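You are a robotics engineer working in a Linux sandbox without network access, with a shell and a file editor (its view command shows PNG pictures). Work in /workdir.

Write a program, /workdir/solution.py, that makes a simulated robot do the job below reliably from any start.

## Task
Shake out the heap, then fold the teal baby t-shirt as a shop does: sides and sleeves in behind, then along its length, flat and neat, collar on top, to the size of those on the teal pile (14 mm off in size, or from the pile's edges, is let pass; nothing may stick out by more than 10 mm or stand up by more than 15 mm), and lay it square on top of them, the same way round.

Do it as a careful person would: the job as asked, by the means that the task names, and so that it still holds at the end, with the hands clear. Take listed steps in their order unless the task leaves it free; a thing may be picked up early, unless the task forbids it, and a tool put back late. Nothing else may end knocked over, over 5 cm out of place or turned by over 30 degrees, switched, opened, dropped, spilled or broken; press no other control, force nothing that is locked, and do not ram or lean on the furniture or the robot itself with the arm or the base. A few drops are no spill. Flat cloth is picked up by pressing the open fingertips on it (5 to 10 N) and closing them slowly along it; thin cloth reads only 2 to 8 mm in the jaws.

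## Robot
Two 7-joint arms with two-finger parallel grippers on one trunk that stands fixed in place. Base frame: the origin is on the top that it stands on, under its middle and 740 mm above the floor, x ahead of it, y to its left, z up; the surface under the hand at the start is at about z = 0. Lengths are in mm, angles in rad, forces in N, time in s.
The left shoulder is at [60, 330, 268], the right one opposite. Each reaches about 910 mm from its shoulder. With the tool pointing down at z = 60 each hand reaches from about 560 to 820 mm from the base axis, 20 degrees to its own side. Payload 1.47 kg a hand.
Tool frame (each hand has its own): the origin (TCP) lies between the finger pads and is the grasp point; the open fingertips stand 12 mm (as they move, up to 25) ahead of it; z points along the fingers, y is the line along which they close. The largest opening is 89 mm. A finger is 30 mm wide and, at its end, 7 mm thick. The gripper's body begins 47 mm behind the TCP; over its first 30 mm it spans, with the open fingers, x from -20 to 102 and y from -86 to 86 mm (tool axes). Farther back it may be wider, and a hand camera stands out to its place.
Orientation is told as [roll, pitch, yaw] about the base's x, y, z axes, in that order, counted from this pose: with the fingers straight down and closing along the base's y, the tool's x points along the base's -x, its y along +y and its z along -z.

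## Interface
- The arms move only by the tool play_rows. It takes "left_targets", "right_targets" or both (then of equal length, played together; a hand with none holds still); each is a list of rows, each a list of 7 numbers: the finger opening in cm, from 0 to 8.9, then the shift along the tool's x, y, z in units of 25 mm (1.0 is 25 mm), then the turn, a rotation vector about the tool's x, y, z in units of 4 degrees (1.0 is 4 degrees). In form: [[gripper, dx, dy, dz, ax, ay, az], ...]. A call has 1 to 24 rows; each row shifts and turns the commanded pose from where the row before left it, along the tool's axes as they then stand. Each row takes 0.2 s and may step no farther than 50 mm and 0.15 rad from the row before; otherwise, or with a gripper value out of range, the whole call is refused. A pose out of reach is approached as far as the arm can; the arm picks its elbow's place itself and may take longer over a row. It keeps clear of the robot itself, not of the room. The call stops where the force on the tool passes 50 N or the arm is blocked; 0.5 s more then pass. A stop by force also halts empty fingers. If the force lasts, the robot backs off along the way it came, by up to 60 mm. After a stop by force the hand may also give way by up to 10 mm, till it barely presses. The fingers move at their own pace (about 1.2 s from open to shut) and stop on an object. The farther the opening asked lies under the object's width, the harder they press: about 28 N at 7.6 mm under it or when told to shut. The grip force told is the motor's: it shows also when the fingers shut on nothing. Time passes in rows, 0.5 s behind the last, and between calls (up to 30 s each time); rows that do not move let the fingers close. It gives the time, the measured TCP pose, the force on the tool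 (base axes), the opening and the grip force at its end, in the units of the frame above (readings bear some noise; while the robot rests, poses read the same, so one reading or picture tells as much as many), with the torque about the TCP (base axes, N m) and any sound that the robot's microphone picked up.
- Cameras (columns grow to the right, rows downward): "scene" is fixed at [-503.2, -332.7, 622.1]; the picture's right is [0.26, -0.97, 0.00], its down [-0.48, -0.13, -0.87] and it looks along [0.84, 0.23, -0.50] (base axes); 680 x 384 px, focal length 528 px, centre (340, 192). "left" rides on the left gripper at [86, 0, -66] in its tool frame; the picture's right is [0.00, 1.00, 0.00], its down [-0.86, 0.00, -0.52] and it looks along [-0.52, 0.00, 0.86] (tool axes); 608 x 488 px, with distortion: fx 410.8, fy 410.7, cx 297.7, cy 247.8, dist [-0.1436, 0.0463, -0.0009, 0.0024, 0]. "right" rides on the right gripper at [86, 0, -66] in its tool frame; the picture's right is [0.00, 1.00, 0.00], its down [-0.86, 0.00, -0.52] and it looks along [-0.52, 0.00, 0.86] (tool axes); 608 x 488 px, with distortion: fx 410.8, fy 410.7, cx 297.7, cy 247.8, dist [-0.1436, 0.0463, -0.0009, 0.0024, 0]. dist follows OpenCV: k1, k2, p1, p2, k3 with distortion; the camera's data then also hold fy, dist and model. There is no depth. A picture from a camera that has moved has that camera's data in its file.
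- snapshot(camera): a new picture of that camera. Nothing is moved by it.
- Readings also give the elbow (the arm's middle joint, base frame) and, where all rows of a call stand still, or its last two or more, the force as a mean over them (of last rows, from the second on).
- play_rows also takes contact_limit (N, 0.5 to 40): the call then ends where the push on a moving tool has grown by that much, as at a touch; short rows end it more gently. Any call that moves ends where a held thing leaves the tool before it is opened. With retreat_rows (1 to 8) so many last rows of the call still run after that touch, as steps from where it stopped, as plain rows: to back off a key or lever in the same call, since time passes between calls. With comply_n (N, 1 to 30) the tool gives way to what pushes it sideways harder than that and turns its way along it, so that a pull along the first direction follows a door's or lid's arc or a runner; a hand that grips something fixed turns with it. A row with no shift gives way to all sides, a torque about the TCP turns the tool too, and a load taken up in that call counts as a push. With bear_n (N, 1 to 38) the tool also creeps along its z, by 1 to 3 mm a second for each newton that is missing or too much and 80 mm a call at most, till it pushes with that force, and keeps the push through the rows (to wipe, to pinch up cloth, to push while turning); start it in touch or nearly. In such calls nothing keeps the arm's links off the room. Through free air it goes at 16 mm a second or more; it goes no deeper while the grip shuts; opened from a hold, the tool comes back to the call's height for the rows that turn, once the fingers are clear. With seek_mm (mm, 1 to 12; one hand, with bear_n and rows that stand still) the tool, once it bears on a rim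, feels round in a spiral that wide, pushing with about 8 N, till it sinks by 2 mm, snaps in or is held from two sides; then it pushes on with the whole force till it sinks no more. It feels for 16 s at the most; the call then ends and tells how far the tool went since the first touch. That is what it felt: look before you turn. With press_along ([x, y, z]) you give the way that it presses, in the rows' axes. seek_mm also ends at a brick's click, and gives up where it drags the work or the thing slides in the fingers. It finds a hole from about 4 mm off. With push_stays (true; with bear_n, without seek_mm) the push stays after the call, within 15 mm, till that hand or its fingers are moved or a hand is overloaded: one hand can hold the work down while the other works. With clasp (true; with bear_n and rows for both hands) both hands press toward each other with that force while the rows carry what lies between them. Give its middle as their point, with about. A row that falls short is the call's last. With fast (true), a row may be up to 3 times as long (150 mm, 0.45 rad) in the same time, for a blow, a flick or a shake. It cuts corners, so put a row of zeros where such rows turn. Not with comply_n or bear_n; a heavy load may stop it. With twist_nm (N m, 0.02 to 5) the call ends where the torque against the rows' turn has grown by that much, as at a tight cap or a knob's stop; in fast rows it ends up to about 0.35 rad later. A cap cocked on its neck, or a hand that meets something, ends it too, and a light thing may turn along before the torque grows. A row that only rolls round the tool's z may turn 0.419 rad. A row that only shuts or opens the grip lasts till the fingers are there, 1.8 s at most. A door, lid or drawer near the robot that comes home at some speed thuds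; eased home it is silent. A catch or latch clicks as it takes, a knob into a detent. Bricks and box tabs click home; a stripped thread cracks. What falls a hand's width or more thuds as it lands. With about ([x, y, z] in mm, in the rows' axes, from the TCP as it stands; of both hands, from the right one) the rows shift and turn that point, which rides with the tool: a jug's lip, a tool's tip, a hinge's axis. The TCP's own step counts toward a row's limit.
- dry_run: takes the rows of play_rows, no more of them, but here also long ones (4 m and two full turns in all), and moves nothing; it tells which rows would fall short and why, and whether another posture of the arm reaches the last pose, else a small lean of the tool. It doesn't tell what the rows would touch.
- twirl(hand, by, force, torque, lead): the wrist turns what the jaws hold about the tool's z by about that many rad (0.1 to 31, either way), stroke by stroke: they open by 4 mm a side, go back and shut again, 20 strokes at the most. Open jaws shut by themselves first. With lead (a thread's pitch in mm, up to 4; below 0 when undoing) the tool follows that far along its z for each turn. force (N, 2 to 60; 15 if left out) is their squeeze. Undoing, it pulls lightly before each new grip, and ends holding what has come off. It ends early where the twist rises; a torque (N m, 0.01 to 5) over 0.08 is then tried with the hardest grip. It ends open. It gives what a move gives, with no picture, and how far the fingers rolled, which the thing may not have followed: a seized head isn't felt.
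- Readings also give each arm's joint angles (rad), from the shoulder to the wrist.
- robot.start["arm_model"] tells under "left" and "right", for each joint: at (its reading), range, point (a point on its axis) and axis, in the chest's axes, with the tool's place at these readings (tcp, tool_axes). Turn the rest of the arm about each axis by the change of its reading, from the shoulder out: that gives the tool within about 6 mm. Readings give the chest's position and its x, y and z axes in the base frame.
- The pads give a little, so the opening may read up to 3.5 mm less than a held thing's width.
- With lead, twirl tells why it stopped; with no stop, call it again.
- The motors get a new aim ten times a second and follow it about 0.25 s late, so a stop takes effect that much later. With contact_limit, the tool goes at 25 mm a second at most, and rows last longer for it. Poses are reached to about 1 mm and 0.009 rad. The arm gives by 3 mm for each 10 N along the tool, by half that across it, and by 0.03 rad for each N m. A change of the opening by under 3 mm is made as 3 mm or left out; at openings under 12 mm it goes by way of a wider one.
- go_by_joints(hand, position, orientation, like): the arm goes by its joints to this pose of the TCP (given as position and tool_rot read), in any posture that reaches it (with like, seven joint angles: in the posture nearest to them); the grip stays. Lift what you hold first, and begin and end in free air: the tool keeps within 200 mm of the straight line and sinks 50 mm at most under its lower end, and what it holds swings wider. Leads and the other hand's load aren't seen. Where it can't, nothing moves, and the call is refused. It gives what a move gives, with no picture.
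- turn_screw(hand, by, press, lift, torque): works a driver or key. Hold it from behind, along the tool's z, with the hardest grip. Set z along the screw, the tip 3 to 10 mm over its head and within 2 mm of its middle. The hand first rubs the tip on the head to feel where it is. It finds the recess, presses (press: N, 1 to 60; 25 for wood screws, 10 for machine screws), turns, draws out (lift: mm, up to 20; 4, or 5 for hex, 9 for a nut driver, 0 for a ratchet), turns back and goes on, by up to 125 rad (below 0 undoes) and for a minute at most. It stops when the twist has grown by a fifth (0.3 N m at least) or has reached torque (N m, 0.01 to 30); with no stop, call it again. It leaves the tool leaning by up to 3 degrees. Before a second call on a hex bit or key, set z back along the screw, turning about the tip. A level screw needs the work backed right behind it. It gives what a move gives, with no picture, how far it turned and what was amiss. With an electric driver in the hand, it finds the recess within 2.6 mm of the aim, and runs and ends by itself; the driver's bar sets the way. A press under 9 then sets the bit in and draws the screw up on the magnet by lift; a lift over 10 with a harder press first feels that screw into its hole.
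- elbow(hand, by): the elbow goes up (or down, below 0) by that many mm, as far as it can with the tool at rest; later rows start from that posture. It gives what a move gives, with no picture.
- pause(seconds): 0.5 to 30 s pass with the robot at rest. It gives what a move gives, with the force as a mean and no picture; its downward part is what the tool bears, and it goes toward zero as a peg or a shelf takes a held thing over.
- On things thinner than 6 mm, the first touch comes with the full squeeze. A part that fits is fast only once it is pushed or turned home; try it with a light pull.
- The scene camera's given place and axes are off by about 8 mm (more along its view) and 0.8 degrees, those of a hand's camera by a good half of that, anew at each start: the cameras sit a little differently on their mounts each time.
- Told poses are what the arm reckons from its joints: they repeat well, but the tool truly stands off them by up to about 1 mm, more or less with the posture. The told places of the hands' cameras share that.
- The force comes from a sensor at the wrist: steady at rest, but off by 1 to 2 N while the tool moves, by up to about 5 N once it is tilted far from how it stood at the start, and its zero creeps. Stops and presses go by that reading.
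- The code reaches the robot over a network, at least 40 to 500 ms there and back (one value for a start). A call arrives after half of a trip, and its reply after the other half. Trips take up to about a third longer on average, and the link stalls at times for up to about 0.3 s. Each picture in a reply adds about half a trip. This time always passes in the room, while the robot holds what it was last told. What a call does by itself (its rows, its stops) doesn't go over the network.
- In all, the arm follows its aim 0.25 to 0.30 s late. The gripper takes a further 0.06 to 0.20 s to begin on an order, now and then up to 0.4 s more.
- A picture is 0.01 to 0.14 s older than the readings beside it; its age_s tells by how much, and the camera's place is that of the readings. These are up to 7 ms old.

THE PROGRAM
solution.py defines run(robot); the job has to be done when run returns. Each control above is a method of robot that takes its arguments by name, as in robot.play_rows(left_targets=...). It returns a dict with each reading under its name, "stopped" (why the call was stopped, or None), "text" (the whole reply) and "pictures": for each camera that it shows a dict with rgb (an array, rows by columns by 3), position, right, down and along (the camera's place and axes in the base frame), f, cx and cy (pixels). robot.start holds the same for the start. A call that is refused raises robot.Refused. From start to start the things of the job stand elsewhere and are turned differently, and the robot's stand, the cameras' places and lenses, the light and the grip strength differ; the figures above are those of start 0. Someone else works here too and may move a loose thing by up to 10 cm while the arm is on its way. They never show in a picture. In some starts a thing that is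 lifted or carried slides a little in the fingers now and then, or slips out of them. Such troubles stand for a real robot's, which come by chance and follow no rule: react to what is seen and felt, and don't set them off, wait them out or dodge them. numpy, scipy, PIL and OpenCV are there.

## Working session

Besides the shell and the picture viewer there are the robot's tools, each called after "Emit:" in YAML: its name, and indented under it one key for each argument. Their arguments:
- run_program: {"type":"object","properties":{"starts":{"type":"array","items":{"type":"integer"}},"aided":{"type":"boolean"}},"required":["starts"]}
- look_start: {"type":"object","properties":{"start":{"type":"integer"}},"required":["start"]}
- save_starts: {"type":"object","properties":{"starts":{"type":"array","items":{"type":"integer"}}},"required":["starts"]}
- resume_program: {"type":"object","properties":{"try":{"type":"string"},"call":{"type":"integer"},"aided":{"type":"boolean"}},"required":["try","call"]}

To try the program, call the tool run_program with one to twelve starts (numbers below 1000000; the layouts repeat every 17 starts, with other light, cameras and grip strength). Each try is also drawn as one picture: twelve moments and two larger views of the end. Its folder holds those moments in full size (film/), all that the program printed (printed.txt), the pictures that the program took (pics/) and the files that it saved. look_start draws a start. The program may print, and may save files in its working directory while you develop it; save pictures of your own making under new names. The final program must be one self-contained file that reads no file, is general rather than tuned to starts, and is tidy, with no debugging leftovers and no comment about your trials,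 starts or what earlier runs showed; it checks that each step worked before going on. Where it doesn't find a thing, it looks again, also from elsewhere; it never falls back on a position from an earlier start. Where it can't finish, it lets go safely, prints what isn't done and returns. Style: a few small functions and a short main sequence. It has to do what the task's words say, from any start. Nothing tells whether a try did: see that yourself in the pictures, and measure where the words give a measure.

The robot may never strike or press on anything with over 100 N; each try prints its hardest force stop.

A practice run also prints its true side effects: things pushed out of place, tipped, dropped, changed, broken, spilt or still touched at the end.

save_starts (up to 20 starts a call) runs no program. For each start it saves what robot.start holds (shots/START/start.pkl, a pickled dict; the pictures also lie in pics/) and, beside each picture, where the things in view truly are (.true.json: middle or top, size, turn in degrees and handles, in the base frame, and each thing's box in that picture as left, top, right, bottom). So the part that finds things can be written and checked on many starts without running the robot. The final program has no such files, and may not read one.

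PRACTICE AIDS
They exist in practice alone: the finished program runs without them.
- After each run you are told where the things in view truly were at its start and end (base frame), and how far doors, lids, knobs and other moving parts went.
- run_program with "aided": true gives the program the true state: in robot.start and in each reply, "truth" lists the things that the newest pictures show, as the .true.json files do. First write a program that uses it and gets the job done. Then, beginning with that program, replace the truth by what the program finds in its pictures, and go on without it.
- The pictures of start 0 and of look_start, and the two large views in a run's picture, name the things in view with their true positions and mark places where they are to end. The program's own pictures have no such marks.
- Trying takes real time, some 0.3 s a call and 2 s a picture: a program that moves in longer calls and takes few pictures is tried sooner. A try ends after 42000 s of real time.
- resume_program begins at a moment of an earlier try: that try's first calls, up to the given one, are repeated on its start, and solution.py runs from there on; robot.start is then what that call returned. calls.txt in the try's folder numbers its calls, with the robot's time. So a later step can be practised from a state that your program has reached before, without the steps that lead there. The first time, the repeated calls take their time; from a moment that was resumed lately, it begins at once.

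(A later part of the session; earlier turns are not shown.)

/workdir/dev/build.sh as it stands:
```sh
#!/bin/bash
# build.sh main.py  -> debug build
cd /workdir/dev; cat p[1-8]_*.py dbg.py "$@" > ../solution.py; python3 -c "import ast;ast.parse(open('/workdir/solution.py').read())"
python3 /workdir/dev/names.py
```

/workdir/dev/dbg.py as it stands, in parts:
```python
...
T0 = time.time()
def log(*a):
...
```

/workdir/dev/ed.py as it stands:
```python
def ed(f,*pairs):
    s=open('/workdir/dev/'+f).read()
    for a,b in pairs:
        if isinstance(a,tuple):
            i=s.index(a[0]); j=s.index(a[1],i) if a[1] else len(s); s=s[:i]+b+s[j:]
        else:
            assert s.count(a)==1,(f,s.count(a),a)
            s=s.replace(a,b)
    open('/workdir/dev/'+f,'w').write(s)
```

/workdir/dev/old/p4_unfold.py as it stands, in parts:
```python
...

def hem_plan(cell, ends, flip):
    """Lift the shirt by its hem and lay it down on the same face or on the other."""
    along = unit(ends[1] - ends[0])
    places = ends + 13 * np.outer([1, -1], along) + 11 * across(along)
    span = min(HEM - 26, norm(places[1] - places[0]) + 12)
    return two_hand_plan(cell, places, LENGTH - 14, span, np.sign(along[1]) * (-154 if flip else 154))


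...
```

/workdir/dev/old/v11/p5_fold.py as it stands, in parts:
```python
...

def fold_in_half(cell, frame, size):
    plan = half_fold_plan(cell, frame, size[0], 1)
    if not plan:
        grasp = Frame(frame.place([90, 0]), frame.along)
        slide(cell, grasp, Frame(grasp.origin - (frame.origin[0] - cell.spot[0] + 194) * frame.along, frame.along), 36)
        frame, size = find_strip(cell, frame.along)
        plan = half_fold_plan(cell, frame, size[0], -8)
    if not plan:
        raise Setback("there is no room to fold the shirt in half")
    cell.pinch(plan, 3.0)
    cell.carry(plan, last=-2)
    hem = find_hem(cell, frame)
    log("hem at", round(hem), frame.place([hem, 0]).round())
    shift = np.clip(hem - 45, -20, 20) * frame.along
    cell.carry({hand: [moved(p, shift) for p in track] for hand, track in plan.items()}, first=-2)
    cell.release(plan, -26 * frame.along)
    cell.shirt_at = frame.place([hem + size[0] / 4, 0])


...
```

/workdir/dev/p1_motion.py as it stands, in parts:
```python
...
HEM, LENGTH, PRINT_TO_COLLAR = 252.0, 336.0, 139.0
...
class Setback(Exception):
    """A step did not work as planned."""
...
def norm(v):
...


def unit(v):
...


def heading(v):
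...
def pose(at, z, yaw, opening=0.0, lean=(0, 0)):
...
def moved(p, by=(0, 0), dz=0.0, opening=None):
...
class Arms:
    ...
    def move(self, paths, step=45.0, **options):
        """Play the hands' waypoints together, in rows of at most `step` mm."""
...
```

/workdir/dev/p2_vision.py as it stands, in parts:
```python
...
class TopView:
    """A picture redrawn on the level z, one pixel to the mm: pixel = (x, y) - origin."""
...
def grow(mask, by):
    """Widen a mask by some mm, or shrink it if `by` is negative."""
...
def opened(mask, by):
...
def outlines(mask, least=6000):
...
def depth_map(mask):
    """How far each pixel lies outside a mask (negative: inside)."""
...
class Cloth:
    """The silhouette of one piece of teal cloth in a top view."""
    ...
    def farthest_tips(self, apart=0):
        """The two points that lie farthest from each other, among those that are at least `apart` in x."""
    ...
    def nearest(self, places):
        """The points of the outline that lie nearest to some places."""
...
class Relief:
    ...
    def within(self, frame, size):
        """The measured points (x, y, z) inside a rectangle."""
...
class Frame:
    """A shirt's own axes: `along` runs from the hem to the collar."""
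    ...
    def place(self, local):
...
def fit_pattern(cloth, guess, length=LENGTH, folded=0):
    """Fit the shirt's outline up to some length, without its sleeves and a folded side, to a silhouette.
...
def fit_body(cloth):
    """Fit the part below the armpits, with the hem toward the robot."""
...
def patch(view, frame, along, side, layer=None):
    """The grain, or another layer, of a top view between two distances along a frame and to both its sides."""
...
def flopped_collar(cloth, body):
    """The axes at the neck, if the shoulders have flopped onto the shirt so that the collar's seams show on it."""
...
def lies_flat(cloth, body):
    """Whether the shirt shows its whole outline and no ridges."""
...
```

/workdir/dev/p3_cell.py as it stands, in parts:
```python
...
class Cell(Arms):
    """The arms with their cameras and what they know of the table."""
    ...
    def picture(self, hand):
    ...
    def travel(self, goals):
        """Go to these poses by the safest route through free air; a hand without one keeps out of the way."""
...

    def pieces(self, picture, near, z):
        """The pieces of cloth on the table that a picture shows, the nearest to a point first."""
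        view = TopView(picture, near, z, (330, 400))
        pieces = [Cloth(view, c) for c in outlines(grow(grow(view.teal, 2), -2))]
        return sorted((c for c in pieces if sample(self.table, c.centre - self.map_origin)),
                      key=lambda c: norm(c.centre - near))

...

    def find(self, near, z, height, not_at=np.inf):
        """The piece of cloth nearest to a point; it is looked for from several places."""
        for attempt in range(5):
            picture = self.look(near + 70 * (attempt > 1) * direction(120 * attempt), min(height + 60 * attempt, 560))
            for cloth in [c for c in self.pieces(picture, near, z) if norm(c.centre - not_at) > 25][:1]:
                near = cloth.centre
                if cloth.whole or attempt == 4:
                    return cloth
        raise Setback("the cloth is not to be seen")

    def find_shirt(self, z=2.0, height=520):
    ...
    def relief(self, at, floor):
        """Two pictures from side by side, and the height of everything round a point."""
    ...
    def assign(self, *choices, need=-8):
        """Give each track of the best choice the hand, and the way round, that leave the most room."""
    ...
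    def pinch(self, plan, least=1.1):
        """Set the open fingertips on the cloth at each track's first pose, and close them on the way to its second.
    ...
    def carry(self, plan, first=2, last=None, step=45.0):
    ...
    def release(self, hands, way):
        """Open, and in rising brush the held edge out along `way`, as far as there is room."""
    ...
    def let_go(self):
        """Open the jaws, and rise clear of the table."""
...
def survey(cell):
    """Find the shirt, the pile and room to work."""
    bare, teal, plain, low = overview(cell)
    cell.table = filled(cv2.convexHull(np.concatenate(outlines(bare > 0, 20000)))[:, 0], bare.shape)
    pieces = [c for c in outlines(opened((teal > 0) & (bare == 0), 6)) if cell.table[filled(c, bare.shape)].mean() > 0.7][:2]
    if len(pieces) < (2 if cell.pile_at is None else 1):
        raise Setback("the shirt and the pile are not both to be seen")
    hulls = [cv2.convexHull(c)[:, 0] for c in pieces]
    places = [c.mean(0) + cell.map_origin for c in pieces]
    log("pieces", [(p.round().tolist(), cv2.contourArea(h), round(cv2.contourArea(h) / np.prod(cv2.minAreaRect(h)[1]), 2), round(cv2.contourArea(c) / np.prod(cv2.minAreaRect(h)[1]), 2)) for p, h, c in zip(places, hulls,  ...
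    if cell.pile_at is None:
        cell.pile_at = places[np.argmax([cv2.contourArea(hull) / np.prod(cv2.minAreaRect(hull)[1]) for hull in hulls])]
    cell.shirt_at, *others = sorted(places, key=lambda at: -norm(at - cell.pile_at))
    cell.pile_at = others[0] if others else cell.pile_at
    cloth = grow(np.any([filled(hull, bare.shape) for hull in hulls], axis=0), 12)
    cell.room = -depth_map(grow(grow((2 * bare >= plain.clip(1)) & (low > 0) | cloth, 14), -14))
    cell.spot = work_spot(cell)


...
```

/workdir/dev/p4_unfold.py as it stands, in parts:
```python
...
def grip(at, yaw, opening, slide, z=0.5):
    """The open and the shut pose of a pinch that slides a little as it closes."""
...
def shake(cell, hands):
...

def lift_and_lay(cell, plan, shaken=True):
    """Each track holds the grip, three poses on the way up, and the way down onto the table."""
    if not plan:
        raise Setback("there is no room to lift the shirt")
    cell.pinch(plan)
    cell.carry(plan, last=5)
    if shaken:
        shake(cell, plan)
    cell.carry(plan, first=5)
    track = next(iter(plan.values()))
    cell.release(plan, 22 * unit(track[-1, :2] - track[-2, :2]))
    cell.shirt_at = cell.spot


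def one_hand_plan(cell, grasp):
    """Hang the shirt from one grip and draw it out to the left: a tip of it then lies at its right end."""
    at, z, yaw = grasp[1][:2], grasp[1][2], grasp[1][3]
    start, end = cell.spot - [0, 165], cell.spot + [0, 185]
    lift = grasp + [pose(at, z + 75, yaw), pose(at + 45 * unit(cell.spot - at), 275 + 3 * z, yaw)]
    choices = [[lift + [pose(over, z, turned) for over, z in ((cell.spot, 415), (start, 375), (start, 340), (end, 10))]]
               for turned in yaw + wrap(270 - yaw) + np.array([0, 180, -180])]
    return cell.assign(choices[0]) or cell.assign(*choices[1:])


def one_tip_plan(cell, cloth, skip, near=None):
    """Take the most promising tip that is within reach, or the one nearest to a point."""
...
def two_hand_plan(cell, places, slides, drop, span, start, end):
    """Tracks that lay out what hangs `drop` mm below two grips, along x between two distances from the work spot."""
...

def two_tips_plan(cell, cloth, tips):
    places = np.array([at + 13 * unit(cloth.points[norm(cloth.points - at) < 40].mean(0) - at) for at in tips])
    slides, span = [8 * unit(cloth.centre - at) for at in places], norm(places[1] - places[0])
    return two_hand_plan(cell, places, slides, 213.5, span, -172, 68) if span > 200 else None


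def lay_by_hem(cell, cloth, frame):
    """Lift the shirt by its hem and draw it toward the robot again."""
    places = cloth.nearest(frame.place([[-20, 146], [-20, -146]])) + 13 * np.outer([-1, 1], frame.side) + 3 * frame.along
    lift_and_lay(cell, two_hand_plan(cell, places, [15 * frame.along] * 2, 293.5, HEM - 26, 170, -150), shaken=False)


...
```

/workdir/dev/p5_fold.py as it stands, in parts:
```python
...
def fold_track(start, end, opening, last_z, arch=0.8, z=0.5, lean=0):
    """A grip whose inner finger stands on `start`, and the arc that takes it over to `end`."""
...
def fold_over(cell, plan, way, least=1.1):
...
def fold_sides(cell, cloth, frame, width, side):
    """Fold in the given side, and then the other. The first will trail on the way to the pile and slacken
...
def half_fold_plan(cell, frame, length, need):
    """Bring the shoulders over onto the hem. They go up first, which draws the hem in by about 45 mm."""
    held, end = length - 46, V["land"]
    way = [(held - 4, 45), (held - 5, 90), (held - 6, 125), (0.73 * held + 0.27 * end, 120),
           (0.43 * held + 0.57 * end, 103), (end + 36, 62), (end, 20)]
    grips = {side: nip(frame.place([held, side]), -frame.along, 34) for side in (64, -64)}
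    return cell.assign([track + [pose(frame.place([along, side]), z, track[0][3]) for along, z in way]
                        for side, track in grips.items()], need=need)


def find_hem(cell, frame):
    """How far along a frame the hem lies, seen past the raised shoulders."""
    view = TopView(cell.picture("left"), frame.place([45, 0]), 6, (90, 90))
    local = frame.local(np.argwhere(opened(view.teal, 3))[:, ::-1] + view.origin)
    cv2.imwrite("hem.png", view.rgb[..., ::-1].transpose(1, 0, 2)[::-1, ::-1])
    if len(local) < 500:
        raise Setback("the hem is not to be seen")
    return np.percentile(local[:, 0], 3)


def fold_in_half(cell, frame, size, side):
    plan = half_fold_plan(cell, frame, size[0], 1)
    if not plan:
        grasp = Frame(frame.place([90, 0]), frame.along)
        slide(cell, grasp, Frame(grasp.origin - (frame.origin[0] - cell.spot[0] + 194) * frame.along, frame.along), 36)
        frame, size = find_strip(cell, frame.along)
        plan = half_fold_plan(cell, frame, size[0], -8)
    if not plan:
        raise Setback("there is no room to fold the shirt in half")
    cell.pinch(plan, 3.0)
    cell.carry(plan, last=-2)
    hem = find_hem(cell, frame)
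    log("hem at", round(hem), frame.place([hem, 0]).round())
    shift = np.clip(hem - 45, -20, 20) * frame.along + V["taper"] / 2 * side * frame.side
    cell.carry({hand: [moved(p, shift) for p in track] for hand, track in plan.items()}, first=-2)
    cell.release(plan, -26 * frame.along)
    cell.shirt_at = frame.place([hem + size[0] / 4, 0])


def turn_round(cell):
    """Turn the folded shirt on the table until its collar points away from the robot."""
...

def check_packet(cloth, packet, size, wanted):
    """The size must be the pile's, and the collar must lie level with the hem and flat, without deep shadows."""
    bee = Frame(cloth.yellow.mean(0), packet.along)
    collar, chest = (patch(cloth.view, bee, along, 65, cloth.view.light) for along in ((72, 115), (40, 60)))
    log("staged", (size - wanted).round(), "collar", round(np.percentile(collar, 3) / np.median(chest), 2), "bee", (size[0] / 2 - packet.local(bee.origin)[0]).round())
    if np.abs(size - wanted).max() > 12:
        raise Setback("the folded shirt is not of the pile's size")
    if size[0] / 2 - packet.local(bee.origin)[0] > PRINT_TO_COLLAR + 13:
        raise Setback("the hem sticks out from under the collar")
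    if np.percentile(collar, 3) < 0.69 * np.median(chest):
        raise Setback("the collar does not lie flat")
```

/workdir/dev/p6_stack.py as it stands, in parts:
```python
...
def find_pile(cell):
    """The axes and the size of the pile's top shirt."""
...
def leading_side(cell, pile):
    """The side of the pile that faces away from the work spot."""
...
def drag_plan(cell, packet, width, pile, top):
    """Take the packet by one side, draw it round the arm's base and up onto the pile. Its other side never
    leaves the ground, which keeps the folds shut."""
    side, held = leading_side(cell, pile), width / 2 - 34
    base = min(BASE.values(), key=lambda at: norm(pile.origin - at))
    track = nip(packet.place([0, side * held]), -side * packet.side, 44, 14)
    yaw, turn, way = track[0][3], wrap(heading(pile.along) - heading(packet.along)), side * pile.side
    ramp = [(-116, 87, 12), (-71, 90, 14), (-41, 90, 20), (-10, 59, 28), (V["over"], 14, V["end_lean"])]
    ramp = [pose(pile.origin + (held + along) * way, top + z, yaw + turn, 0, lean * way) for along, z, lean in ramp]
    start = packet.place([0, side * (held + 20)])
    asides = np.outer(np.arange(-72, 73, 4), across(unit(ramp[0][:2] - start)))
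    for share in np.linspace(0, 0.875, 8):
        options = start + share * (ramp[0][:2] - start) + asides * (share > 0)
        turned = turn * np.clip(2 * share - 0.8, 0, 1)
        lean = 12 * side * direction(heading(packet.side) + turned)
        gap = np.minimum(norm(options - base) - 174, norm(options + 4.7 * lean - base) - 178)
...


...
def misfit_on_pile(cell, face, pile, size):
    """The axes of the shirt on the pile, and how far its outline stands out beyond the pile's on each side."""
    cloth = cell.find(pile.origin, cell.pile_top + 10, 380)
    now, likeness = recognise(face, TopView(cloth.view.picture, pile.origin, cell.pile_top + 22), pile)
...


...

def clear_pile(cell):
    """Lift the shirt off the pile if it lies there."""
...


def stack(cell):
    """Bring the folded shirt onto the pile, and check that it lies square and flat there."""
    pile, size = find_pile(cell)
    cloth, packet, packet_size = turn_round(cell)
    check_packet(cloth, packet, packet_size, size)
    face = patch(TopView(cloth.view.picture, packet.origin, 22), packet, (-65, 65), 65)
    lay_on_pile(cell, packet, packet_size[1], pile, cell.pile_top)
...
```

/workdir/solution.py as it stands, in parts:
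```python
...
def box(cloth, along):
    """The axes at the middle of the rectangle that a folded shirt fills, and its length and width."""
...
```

View /workdir/tmp/t.png

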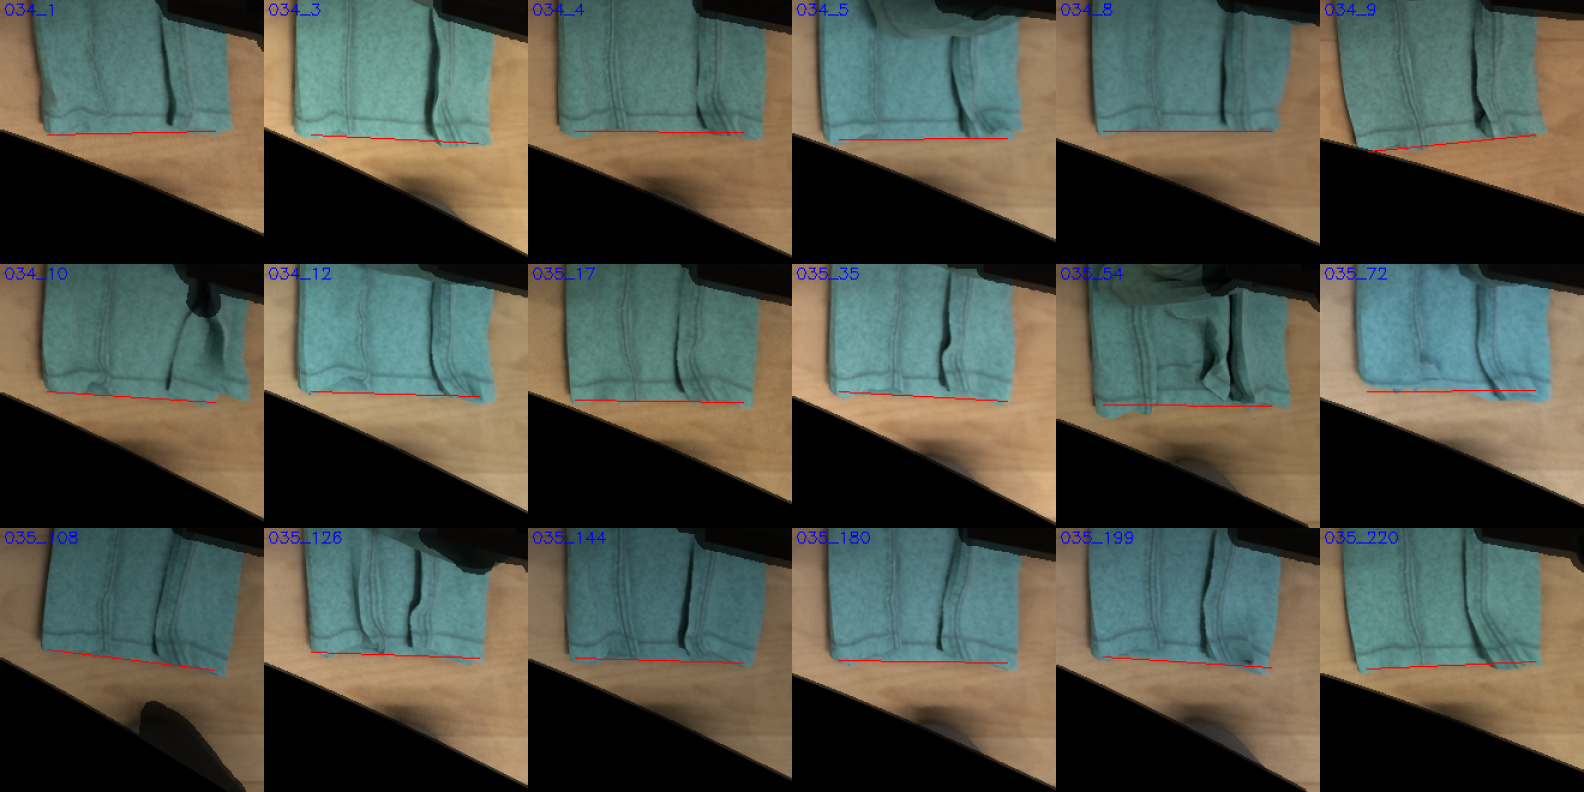

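```bash
cd /workdir/dev; cat > /tmp/e1.py <<'EOF'
import sys; sys.path.insert(0,'/workdir/dev')
from ed import ed
ed('p4_unfold.py',
 (('def lift_and_lay(','def one_hand_plan('), '''def lift_and_lay(cell, plan, shaken=True):
    """Each track holds the grip, three poses on the way up, and the way down onto the table."""
    cell.pinch(plan)
    cell.carry(plan, last=5)
    if shaken:
        shake(cell, plan)
    cell.carry(plan, first=5)
    track = next(iter(plan.values()))
    cell.release(plan, 22 * unit(track[-1, :2] - track[-2, :2]))
    cell.shirt_at = cell.spot


'''),
 (('def lay_by_hem(',None), '''def hem_plan(cell, cloth, frame):
    """Lift the shirt by its hem and draw it toward the robot again."""
    places = cloth.nearest(frame.place([[-20, 146], [-20, -146]])) + 13 * np.outer([-1, 1], frame.side) + 3 * frame.along
    return two_hand_plan(cell, places, [15 * frame.along] * 2, 293.5, HEM - 26, 170, -150)


def collar_plan(cell, neck, body):
    """Turn back the shoulders, which have flopped onto the shirt; the fingers skim over the layers under them."""
    return cell.assign(*[[fold_track(neck.place([39, side]), body.place([end, side]), 40, 7, arch=1.0, z=V["skim"][0], lean=V["skim"][1])
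                          for side in (77, -77)] for end in range(313, 272, -8)])


def next_step(cell, cloth, done, attempt):
    """The name and the plan of the first step that suits what shows of the shirt and the steps done, and has room."""
    body, misfit = fit_body(cloth)
    shaped = misfit < 12
    hem = cloth.hem() if not shaped else None if cloth.face_up else body
    neck = hem is body and flopped_collar(cloth, body)
    sleeve = body.place([250, -230 if cloth.face_up else 230]) if shaped else None
    steps = (("collar", 2, neck, lambda: collar_plan(cell, neck, body)),
             ("hem", 2, hem, lambda: hem_plan(cell, cloth, hem)),
             ("two tips", 3, not shaped and done[-1] in ("one tip", "collar"), lambda: two_tips_plan(cell, cloth, 0)),
             ("across", 3, not shaped and done[-1] in ("two tips", "across"), lambda: two_tips_plan(cell, cloth, 150)),
             ("one tip", 2, True, lambda: one_tip_plan(cell, cloth, attempt, sleeve)))
    for name, most, suits, planner in steps:
        plan = suits and done.count(name) < most and planner()
        if plan:
            return name, plan
    raise Setback("there is no room to lift the shirt")


def spread_face_down(cell, done):
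    """Shake the shirt out until it lies flat with its print underneath and its hem toward the robot."""
    for attempt in range(16):
        cloth = cell.find_shirt()
        body, misfit = fit_body(cloth)
        log("sleeves", np.abs(np.percentile(body.local(cloth.outline)[:, 1], [0, 100])).round(), round(misfit), round(fit_pattern(cloth, body)[1]), "hem", body.origin.round(), round(heading(body.along)), "UP" * cloth.face_up)
        if misfit < 12 and not cloth.face_up and lies_flat(cloth, body):
            return cloth, fit_pattern(cloth, body)[0]
        check_time(cell)
        name, plan = next_step(cell, cloth, done, attempt)
        log("WAY", name)
        done = [name] if name == "one tip" else done + [name]
        try:
            if name == "collar":
                fold_over(cell, plan, body.along, least=0)
            else:
                lift_and_lay(cell, plan, shaken=name != "hem")
        except Setback as e:
            log("  SETBACK", e)
            done.append("failed")
            cell.let_go()
    raise Setback("the shirt would not spread out flat")
'''),
 (('def two_tips_plan(','def hem_plan('), '''def two_tips_plan(cell, cloth, apart):
    tips = cloth.farthest_tips(apart)
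    places = np.array([at + 13 * unit(cloth.points[norm(cloth.points - at) < 40].mean(0) - at) for at in tips])
    slides, span = [8 * unit(cloth.centre - at) for at in places], norm(places[1] - places[0])
    return two_hand_plan(cell, places, slides, 213.5, span, -172, 68) if span > 200 else None


'''))
ed('p5_fold.py',
 ('held, end = length - 46, V["land"]','held, end = np.clip(299, length - 50, length - 42), V["land"]'),
 (('def find_hem(','def fold_in_half('), '''def find_hem(cell, frame):
    """The middle of the hem in a frame, seen past the raised shoulders."""
    view = TopView(cell.picture("left"), frame.place([45, 0]), 6, (110, 110))
    local = frame.local(np.argwhere(opened(view.teal, 3))[:, ::-1] + view.origin)
    cv2.imwrite("hem.png", view.rgb[..., ::-1].transpose(1, 0, 2)[::-1, ::-1])
    if len(local) < 500:
        raise Setback("the hem is not to be seen")
    hem = np.percentile(local[:, 0], 3)
    return np.array([hem, np.percentile(local[local[:, 0] < hem + 30, 1], [2, 98]).mean()])


'''),
 ('def fold_in_half(cell, frame, size, side):','def fold_in_half(cell, frame, size):'),
 ('''    log("hem at", round(hem), frame.place([hem, 0]).round())
    shift = np.clip(hem - 45, -20, 20) * frame.along + V["taper"] / 2 * side * frame.side
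''','''    log("hem at", hem.round(), frame.place(hem).round())
    shift = frame.place(np.clip(hem - [45, 0], -15, 15)) - frame.origin
'''),
 ('cell.shirt_at = frame.place([hem + size[0] / 4, 0])','cell.shirt_at = frame.place(hem + [size[0] / 4, 0])'),
 (('def check_packet(',None), '''def collar_lies_flat(cloth, packet):
    """A collar that stands up, or has flopped onto the chest, casts deep shadows."""
    bee = Frame(cloth.yellow.mean(0), packet.along)
    collar, chest = (patch(cloth.view, bee, along, 65, cloth.view.light) for along in ((72, 115), (40, 60)))
    log("collar", round(np.percentile(collar, 3) / np.median(chest), 2))
    return np.percentile(collar, 3) > 0.69 * np.median(chest)


def sweep_collar(cell, cloth, packet):
    """Stroke the collar outward with the open fingertips."""
    bee, yaw = Frame(cloth.yellow.mean(0), packet.along), heading(packet.along)
    track = [pose(bee.place([along, 0]), z, yaw, 70) for along, z in ((35, 30), (45, V["sweep"]), (150, V["sweep"]), (165, 90))]
    for hand, track in (cell.assign([track]) or {}).items():
        cell.travel({hand: moved(track[0], dz=60)})
        cell.move({hand: track}, step=12)


def finished_packet(cell, wanted):
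    """The folded shirt, turned round. It must have the size wanted, and its collar must lie flat and level with the hem."""
    for attempt in range(3):
        cloth, packet, size = turn_round(cell)
        log("staged", (size - wanted).round(), "bee", (size[0] / 2 - packet.local(cloth.yellow.mean(0))[0]).round())
        if collar_lies_flat(cloth, packet) or attempt == 2:
            break
        log("SWEEP")
        sweep_collar(cell, cloth, packet)
    if not collar_lies_flat(cloth, packet):
        raise Setback("the collar does not lie flat")
    if np.abs(size - wanted).max() > 13:
        raise Setback("the folded shirt is not of the pile's size")
    if size[0] / 2 - packet.local(cloth.yellow.mean(0))[0] > PRINT_TO_COLLAR + 13:
        raise Setback("the hem sticks out from under the collar")
    return cloth, packet, size
'''))
ed('p6_stack.py',
 ('''    ramp = [pose(pile.origin + (held + along) * way, top + z, yaw + turn, 0, lean * way) for along, z, lean in ramp]''',
  '''    lag = np.interp(turn, (0, 25), (2.5, 0))
    ramp = [pose(pile.origin + (held + along) * way, top + z, yaw + turn - lag, 0, lean * way) for along, z, lean in ramp]'''),
 ('cell.find(pile.origin, cell.pile_top + 10, 380)','cell.find(pile.origin, cell.pile_top + 15, 380)'),
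 (('def clear_pile(','def stack('), '''def undo_folds(cell):
    """Hang the shirt from the middle of its top layer, on the pile or on the table, and lay it out."""
    at, floor = cell.shirt_at, 0
    if norm(at - cell.pile_at) < 130:
        points = cell.relief(cell.pile_at, cell.pile_top).within(Frame(cell.pile_at, [1, 0]), 150)
        raised = points[points[:, 2] > cell.pile_top + 8, :2]
        at, floor = (raised.mean(0), cell.pile_top) if len(raised) > 1000 else (at, 0)
    if not floor:
        cloth = cell.find_shirt(z=10)
        at = cloth.view.origin + np.unravel_index(depth_map(cloth.mask).argmin(), cloth.mask.shape)[::-1]
    plan = one_hand_plan(cell, grip(at, 90, 44, np.array([8, 0]), floor + 4))
    if not plan:
        raise Setback("there is no room to lift the shirt")
    lift_and_lay(cell, plan)


'''),
 ('''    cloth, packet, packet_size = turn_round(cell)
    check_packet(cloth, packet, packet_size, size)
''','''    cloth, packet, packet_size = finished_packet(cell, size)
'''))
ed('p3_cell.py',
 ('''    def pieces(self, picture, near, z):
        """The pieces of cloth on the table that a picture shows, the nearest to a point first."""
        view = TopView(picture, near, z, (330, 400))
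        pieces = [Cloth(view, c) for c in outlines(grow(grow(view.teal, 2), -2))]
''','''    def pieces(self, picture, near, z, but):
        """The pieces of cloth on the table that a picture shows, but for those at some place; the nearest to a point first."""
        view = TopView(picture, near, z, (330, 400))
        teal = grow(grow(view.teal, 2), -2).astype(np.uint8)
        if but is not None:
            cv2.circle(teal, np.round(but - view.origin).astype(int).tolist(), 125, 0, -1)
        pieces = [Cloth(view, c) for c in outlines(teal)]
'''),
 ('def find(self, near, z, height, not_at=np.inf):','def find(self, near, z, height, but=None):'),
 ('for cloth in [c for c in self.pieces(picture, near, z) if norm(c.centre - not_at) > 25][:1]:','for cloth in self.pieces(picture, near, z, but)[:1]:'),
 ('''    places = [c.mean(0) + cell.map_origin for c in pieces]
    log("pieces", [(p.round().tolist(), cv2.contourArea(h), round(cv2.contourArea(h) / np.prod(cv2.minAreaRect(h)[1]), 2), round(cv2.contourArea(c) / np.prod(cv2.minAreaRect(h)[1]), 2)) for p, h, c in zip(places, hulls, pieces)])
    if cell.pile_at is None:
        cell.pile_at = places[np.argmax([cv2.contourArea(hull) / np.prod(cv2.minAreaRect(hull)[1]) for hull in hulls])]
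''','''    boxes = [cv2.minAreaRect(hull) for hull in hulls]
    places = [cell.map_origin + box[0] for box in boxes]
    log("pieces", [(p.round().tolist(), cv2.contourArea(h), round(cv2.contourArea(h) / np.prod(cv2.minAreaRect(h)[1]), 2), round(cv2.contourArea(c) / np.prod(cv2.minAreaRect(h)[1]), 2)) for p, h, c in zip(places, hulls, pieces)])
    if cell.pile_at is None:
        cell.pile_at = places[np.argmax([cv2.contourArea(hull) ** 1.2 / np.prod(box[1]) for hull, box in zip(hulls, boxes)])]
'''))
EOF
python3 /tmp/e1.py; cat > m13.py <<'EOF'
V = dict(over=17, end_lean=35, land=94, cruise=115, taper=5, skim=(5.2, 1.5), sweep=19, until=1000, narrow=14)
class TimeUp(Exception): pass
def check_time(cell):
    if cell.reading["time_s"] > V["until"]: raise TimeUp
def one_round(cell, again):
    survey(cell)
    log("survey", cell.shirt_at, cell.pile_at, cell.spot)
    pickle.dump(dict(mount=cell.mount, table=cell.table, room=cell.room.astype(np.float16), spot=cell.spot, pile_at=cell.pile_at), open("cell.pkl", "wb"))
    if again:
        log("UNDO")
        undo_folds(cell)
    pile, size = find_pile(cell)
    log("pile", pile.origin.round(), round(heading(pile.along)), size.round(), cell.pile_top)
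    cloth, frame = spread_face_down(cell, ["one tip" if again else "heap"])
    log("FLAT")
    if cell.reading["time_s"] > V["until"] - 200: raise TimeUp
    fold_in_half(cell, *fold_sides(cell, cloth, frame, size[1] - V["narrow"], leading_side(cell, pile)))
    stack(cell)
    log("DONE")
def run(robot):
    cell = Cell(robot)
    try:
        for again in range(4):
            try:
                one_round(cell, again and cell.pile_top is not None)
                break
            except Setback as e:
                log("ROUND SETBACK", e)
                cell.let_go()
            check_time(cell)
    except TimeUp:
        pass
    print("t", cell.reading["time_s"], "real", round(time.time() - T0))
EOF
./build.sh m13.py; cat mock.py; cat smoke.sh
```

```text
"""Kinematic stand-in that replays saved pictures: python3 mock.py <survey run> <picture files...>"""
import sys,os,glob,pickle,json,runpy,cv2,numpy as np
from scipy.spatial.transform import Rotation as Ro
os.makedirs('/workdir/tmp/mock',exist_ok=True); os.chdir('/workdir/tmp/mock')
def loadpic(f):
    j=json.load(open(f[:-4]+'.json')); p={k:(np.array(v) if isinstance(v,list) else v) for k,v in j.items()}
    p['rgb']=cv2.imread(f)[...,::-1]; return p
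def pics(run): return [f for f in sorted(glob.glob(f'/workdir/runs/{run}/pics/*.png')) if not os.path.basename(f).startswith('000')]
D=np.diag([-1.,1,-1])
class Robot:
    class Refused(Exception): pass
    def __init__(s,start,files):
        s.start=pickle.load(open(f'/workdir/shots/{start}/start.pkl','rb')); s.r={k:v for k,v in s.start.items() if k!='pictures'}; s.files=files; s.r['stopped']=None; s.r['text']=''
    def snapshot(s,camera):
        f=s.files.pop(0) if len(s.files)>1 and camera!="scene" else s.files[0]
        return dict(pictures={camera:loadpic(f)})
    def elbow(s,hand,by): return dict(s.r)
    def go_by_joints(s,hand,position,orientation,like):
        s.r[hand+'_position']=list(position); s.r[hand+'_tool_rot']=list(orientation); s.r['stopped']=None; s.r['time_s']+=2; return dict(s.r)
    def pause(s,seconds): return dict(s.r)
    def play_rows(s,fast=False,contact_limit=None,bear_n=None,**t):
        s.r['stopped']=None
        for k,rows in t.items():
            h=k[:-8]; p=np.array(s.r[h+'_position'],float); R=Ro.from_euler('xyz',s.r[h+'_tool_rot']).as_matrix()@D
            assert 1<=len(rows)<=24
            for w,*v in rows:
                v=np.array(v); m=3 if fast else 1
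                assert 0<=w<=8.9 and np.linalg.norm(v[:3])*25<=50*m and np.radians(4*np.linalg.norm(v[3:]))<=0.15*m,(w,v)
                p=p+R@v[:3]*25; R=R@Ro.from_rotvec(v[3:]*4,degrees=True).as_matrix()
            s.r[h+'_position']=p.tolist(); s.r[h+'_tool_rot']=Ro.from_matrix(R@D).as_euler('xyz').tolist(); s.r[h+'_gripper_width']=max(4,w*10)
        if contact_limit: s.r['stopped']='touch, as was asked'
        s.r['time_s']+=0.2*len(rows)+0.7
        return dict(s.r)
if __name__=='__main__':
    files=[]
    for a in sys.argv[2:]:
        run,idx=a.split(':'); P=pics(run)
        for i in idx.split(','):
            files+=P[int(i.split('~')[0]):int(i.split('~')[1])] if '~' in i else [P[int(i)]]
    G=runpy.run_path('/workdir/solution.py'); g=G['run'].__globals__; fs=g['fold_sides']
    if os.environ.get('SIDE'): g['fold_sides']=lambda c,cl,f,w,side: fs(c,cl,f,w,1)
    G['run'](Robot(int(sys.argv[1]),files))
cd /workdir; python3 dev/mock.py 10 022_start10:0~8,8,8,9,9,10,11,12,13,13,14,15,16,18 025_start10:1,9,8,7 024_start10:12,13,12,13,12,13; grep -v "  mv" tmp/mock/log.txt | cut -c1-200 | tail -${1:-12}
```

```bash
cd /workdir/dev; python3 - <<'EOF'
from ed import ed
ed('p6_stack.py',('np.interp(turn, (0, 25), (2.5, 0))','np.interp(heading(pile.along), (0, 25), (2.5, 0))'))
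ed('mock.py',("if not os.path.basename(f).startswith('000')]","if not os.path.basename(f).startswith('000') and 'scene' not in f]"))
EOF
./build.sh m13.py; cd ..; ls shots | tr '\n' ' '; time python3 dev/mock.py 6 035_start108:0~80; grep -v "  mv" tmp/mock/log.txt | cut -c1-200 | head -120
```

```text
0 1 10 11 12 13 14 15 16 2 3 4 5 6 7 8 9 t 263.6000000000001 real 28
pieces [([200.0, -482.0], 29847.0, np.float64(0.9), np.float64(0.88)), ([126.0, -101.0], 24913.0, np.float64(0.85), np.float64(0.76))]
survey [ 126.19555664 -100.66931152] [ 200.11968994 -481.72772217] [256.   0.]
find 1 [ 202. -481.] 25003 whole up hem None misfit 56.3
find 2 [ 202. -481.] 26700 whole up hem None misfit 53.0
pile [ 203. -481.] -6 [179. 164.] 39.5
find 3 [ 128. -105.] 21339 whole up hem None misfit 56.7
sleeves [90. 93.] 57 127 hem [ 132. -171.] 92 UP
  assign least 19 {'right': [204.0, -150.0, 0.0, 126.0]}
WAY one tip
find 4 [274. -12.] 36093 whole up hem None misfit 32.1
sleeves [166. 219.] 32 100 hem [206. -18.] 1 UP
  assign least 28 {'right': [339.0, -169.0, 0.0, 284.0], 'left': [253.0, 189.0, 0.0, 104.0]}
WAY two tips
find 5 [225.  10.] 67272 whole  hem None misfit 6.9
sleeves [196. 200.] 7 71 hem [101.  26.] -6 
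  assign least 10 {'left': [255.0, 80.0, 6.0, 267.0], 'right': [250.0, -74.0, 6.0, 87.0]}
WAY collar
find 6 [267.  -0.] 89465 whole  hem None misfit 6.5
sleeves [195. 183.] 6 10 hem [104.  26.] -7 
FLAT
  assign least -1 {'right': [334.0, -185.0, 0.0, 353.0], 'left': [129.0, -101.0, 0.0, 173.0]}
find 7 [275.  33.] 73350 whole  hem None misfit 24.0
edges [[-76, 127], [-80, 128], [-83, 127], [-83, 127], [-82, 128], [-81, 172], [-82, 203], [-83, 132]]
  assign least 8 {'right': [369.0, 185.0, 0.0, 354.0], 'left': [139.0, 140.0, 2.0, 174.0]}
find 8 [271.   4.] 52443 whole  hem None misfit 52.2
strip [349. 154.] [101.  24.] [[-72, 76], [-75, 77], [-77, 77], [-78, 78], [-77, 77], [-76, 76], [-78, 76], [-79, 76]]
  assign least -20 None
  assign least 20 {'left': [190.0, 13.0, 36.0, 173.0]}
find 9 [232.   9.] 52373 whole  hem None misfit 52.2
strip [349. 155.] [62. 29.] [[-73, 77], [-76, 78], [-78, 78], [-78, 78], [-77, 77], [-76, 76], [-78, 76], [-80, 76]]
  assign least 2 {'left': [384.0, 55.0, 0.0, 263.0], 'right': [368.0, -72.0, 0.0, 83.0]}
hem at [47. -2.] [109.  21.]
find 10 [ 202. -481.] 26668 whole up hem None misfit 53.9
find 11 [187.  12.] 26286 whole up hem None misfit 67.4
packet [189.  11.] 173 [173. 159.]
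  assign least 25 {'left': [189.0, 11.0, 42.0, 263.0]}
find 12 [248. -15.] 27020 whole up hem None misfit 48.6
packet [246. -15.] -2 [174. 160.]
staged [-4. -4.] bee 149.0
collar 0.78
collar 0.78
  assign least 4 {'right': [244.0, -83.0, 7.0, 178.0]}
T   piles []
T   piles []
T   piles []
find 13 [ 202. -478.] 26129 whole up hem None misfit 50.4
ON PILE [-4. -4.] 2 0.85 beyond [-6.  4.  3. -1.]
RELIEF [12. 22. 32. 34.] [-54. -49.] true -40
  assign least 31 {'right': [143.0, -523.0, 84.0, -7.0]}
RELIEF [14. 22. 28. 34.] [-54.  59.] true -40
  assign least 33 {'right': [156.0, -416.0, 84.0, 173.0]}
RELIEF [12. 21. 27. 28.] [-67.  40.] true -40
find 18 [ 201. -478.] 26348 whole up hem None misfit 50.5
ON PILE [-5. -3.] 3 0.89 beyond [-6.  4.  3. -1.]
DONE
real	0m28.887s
user	0m29.141s
sys	0m0.311s
```

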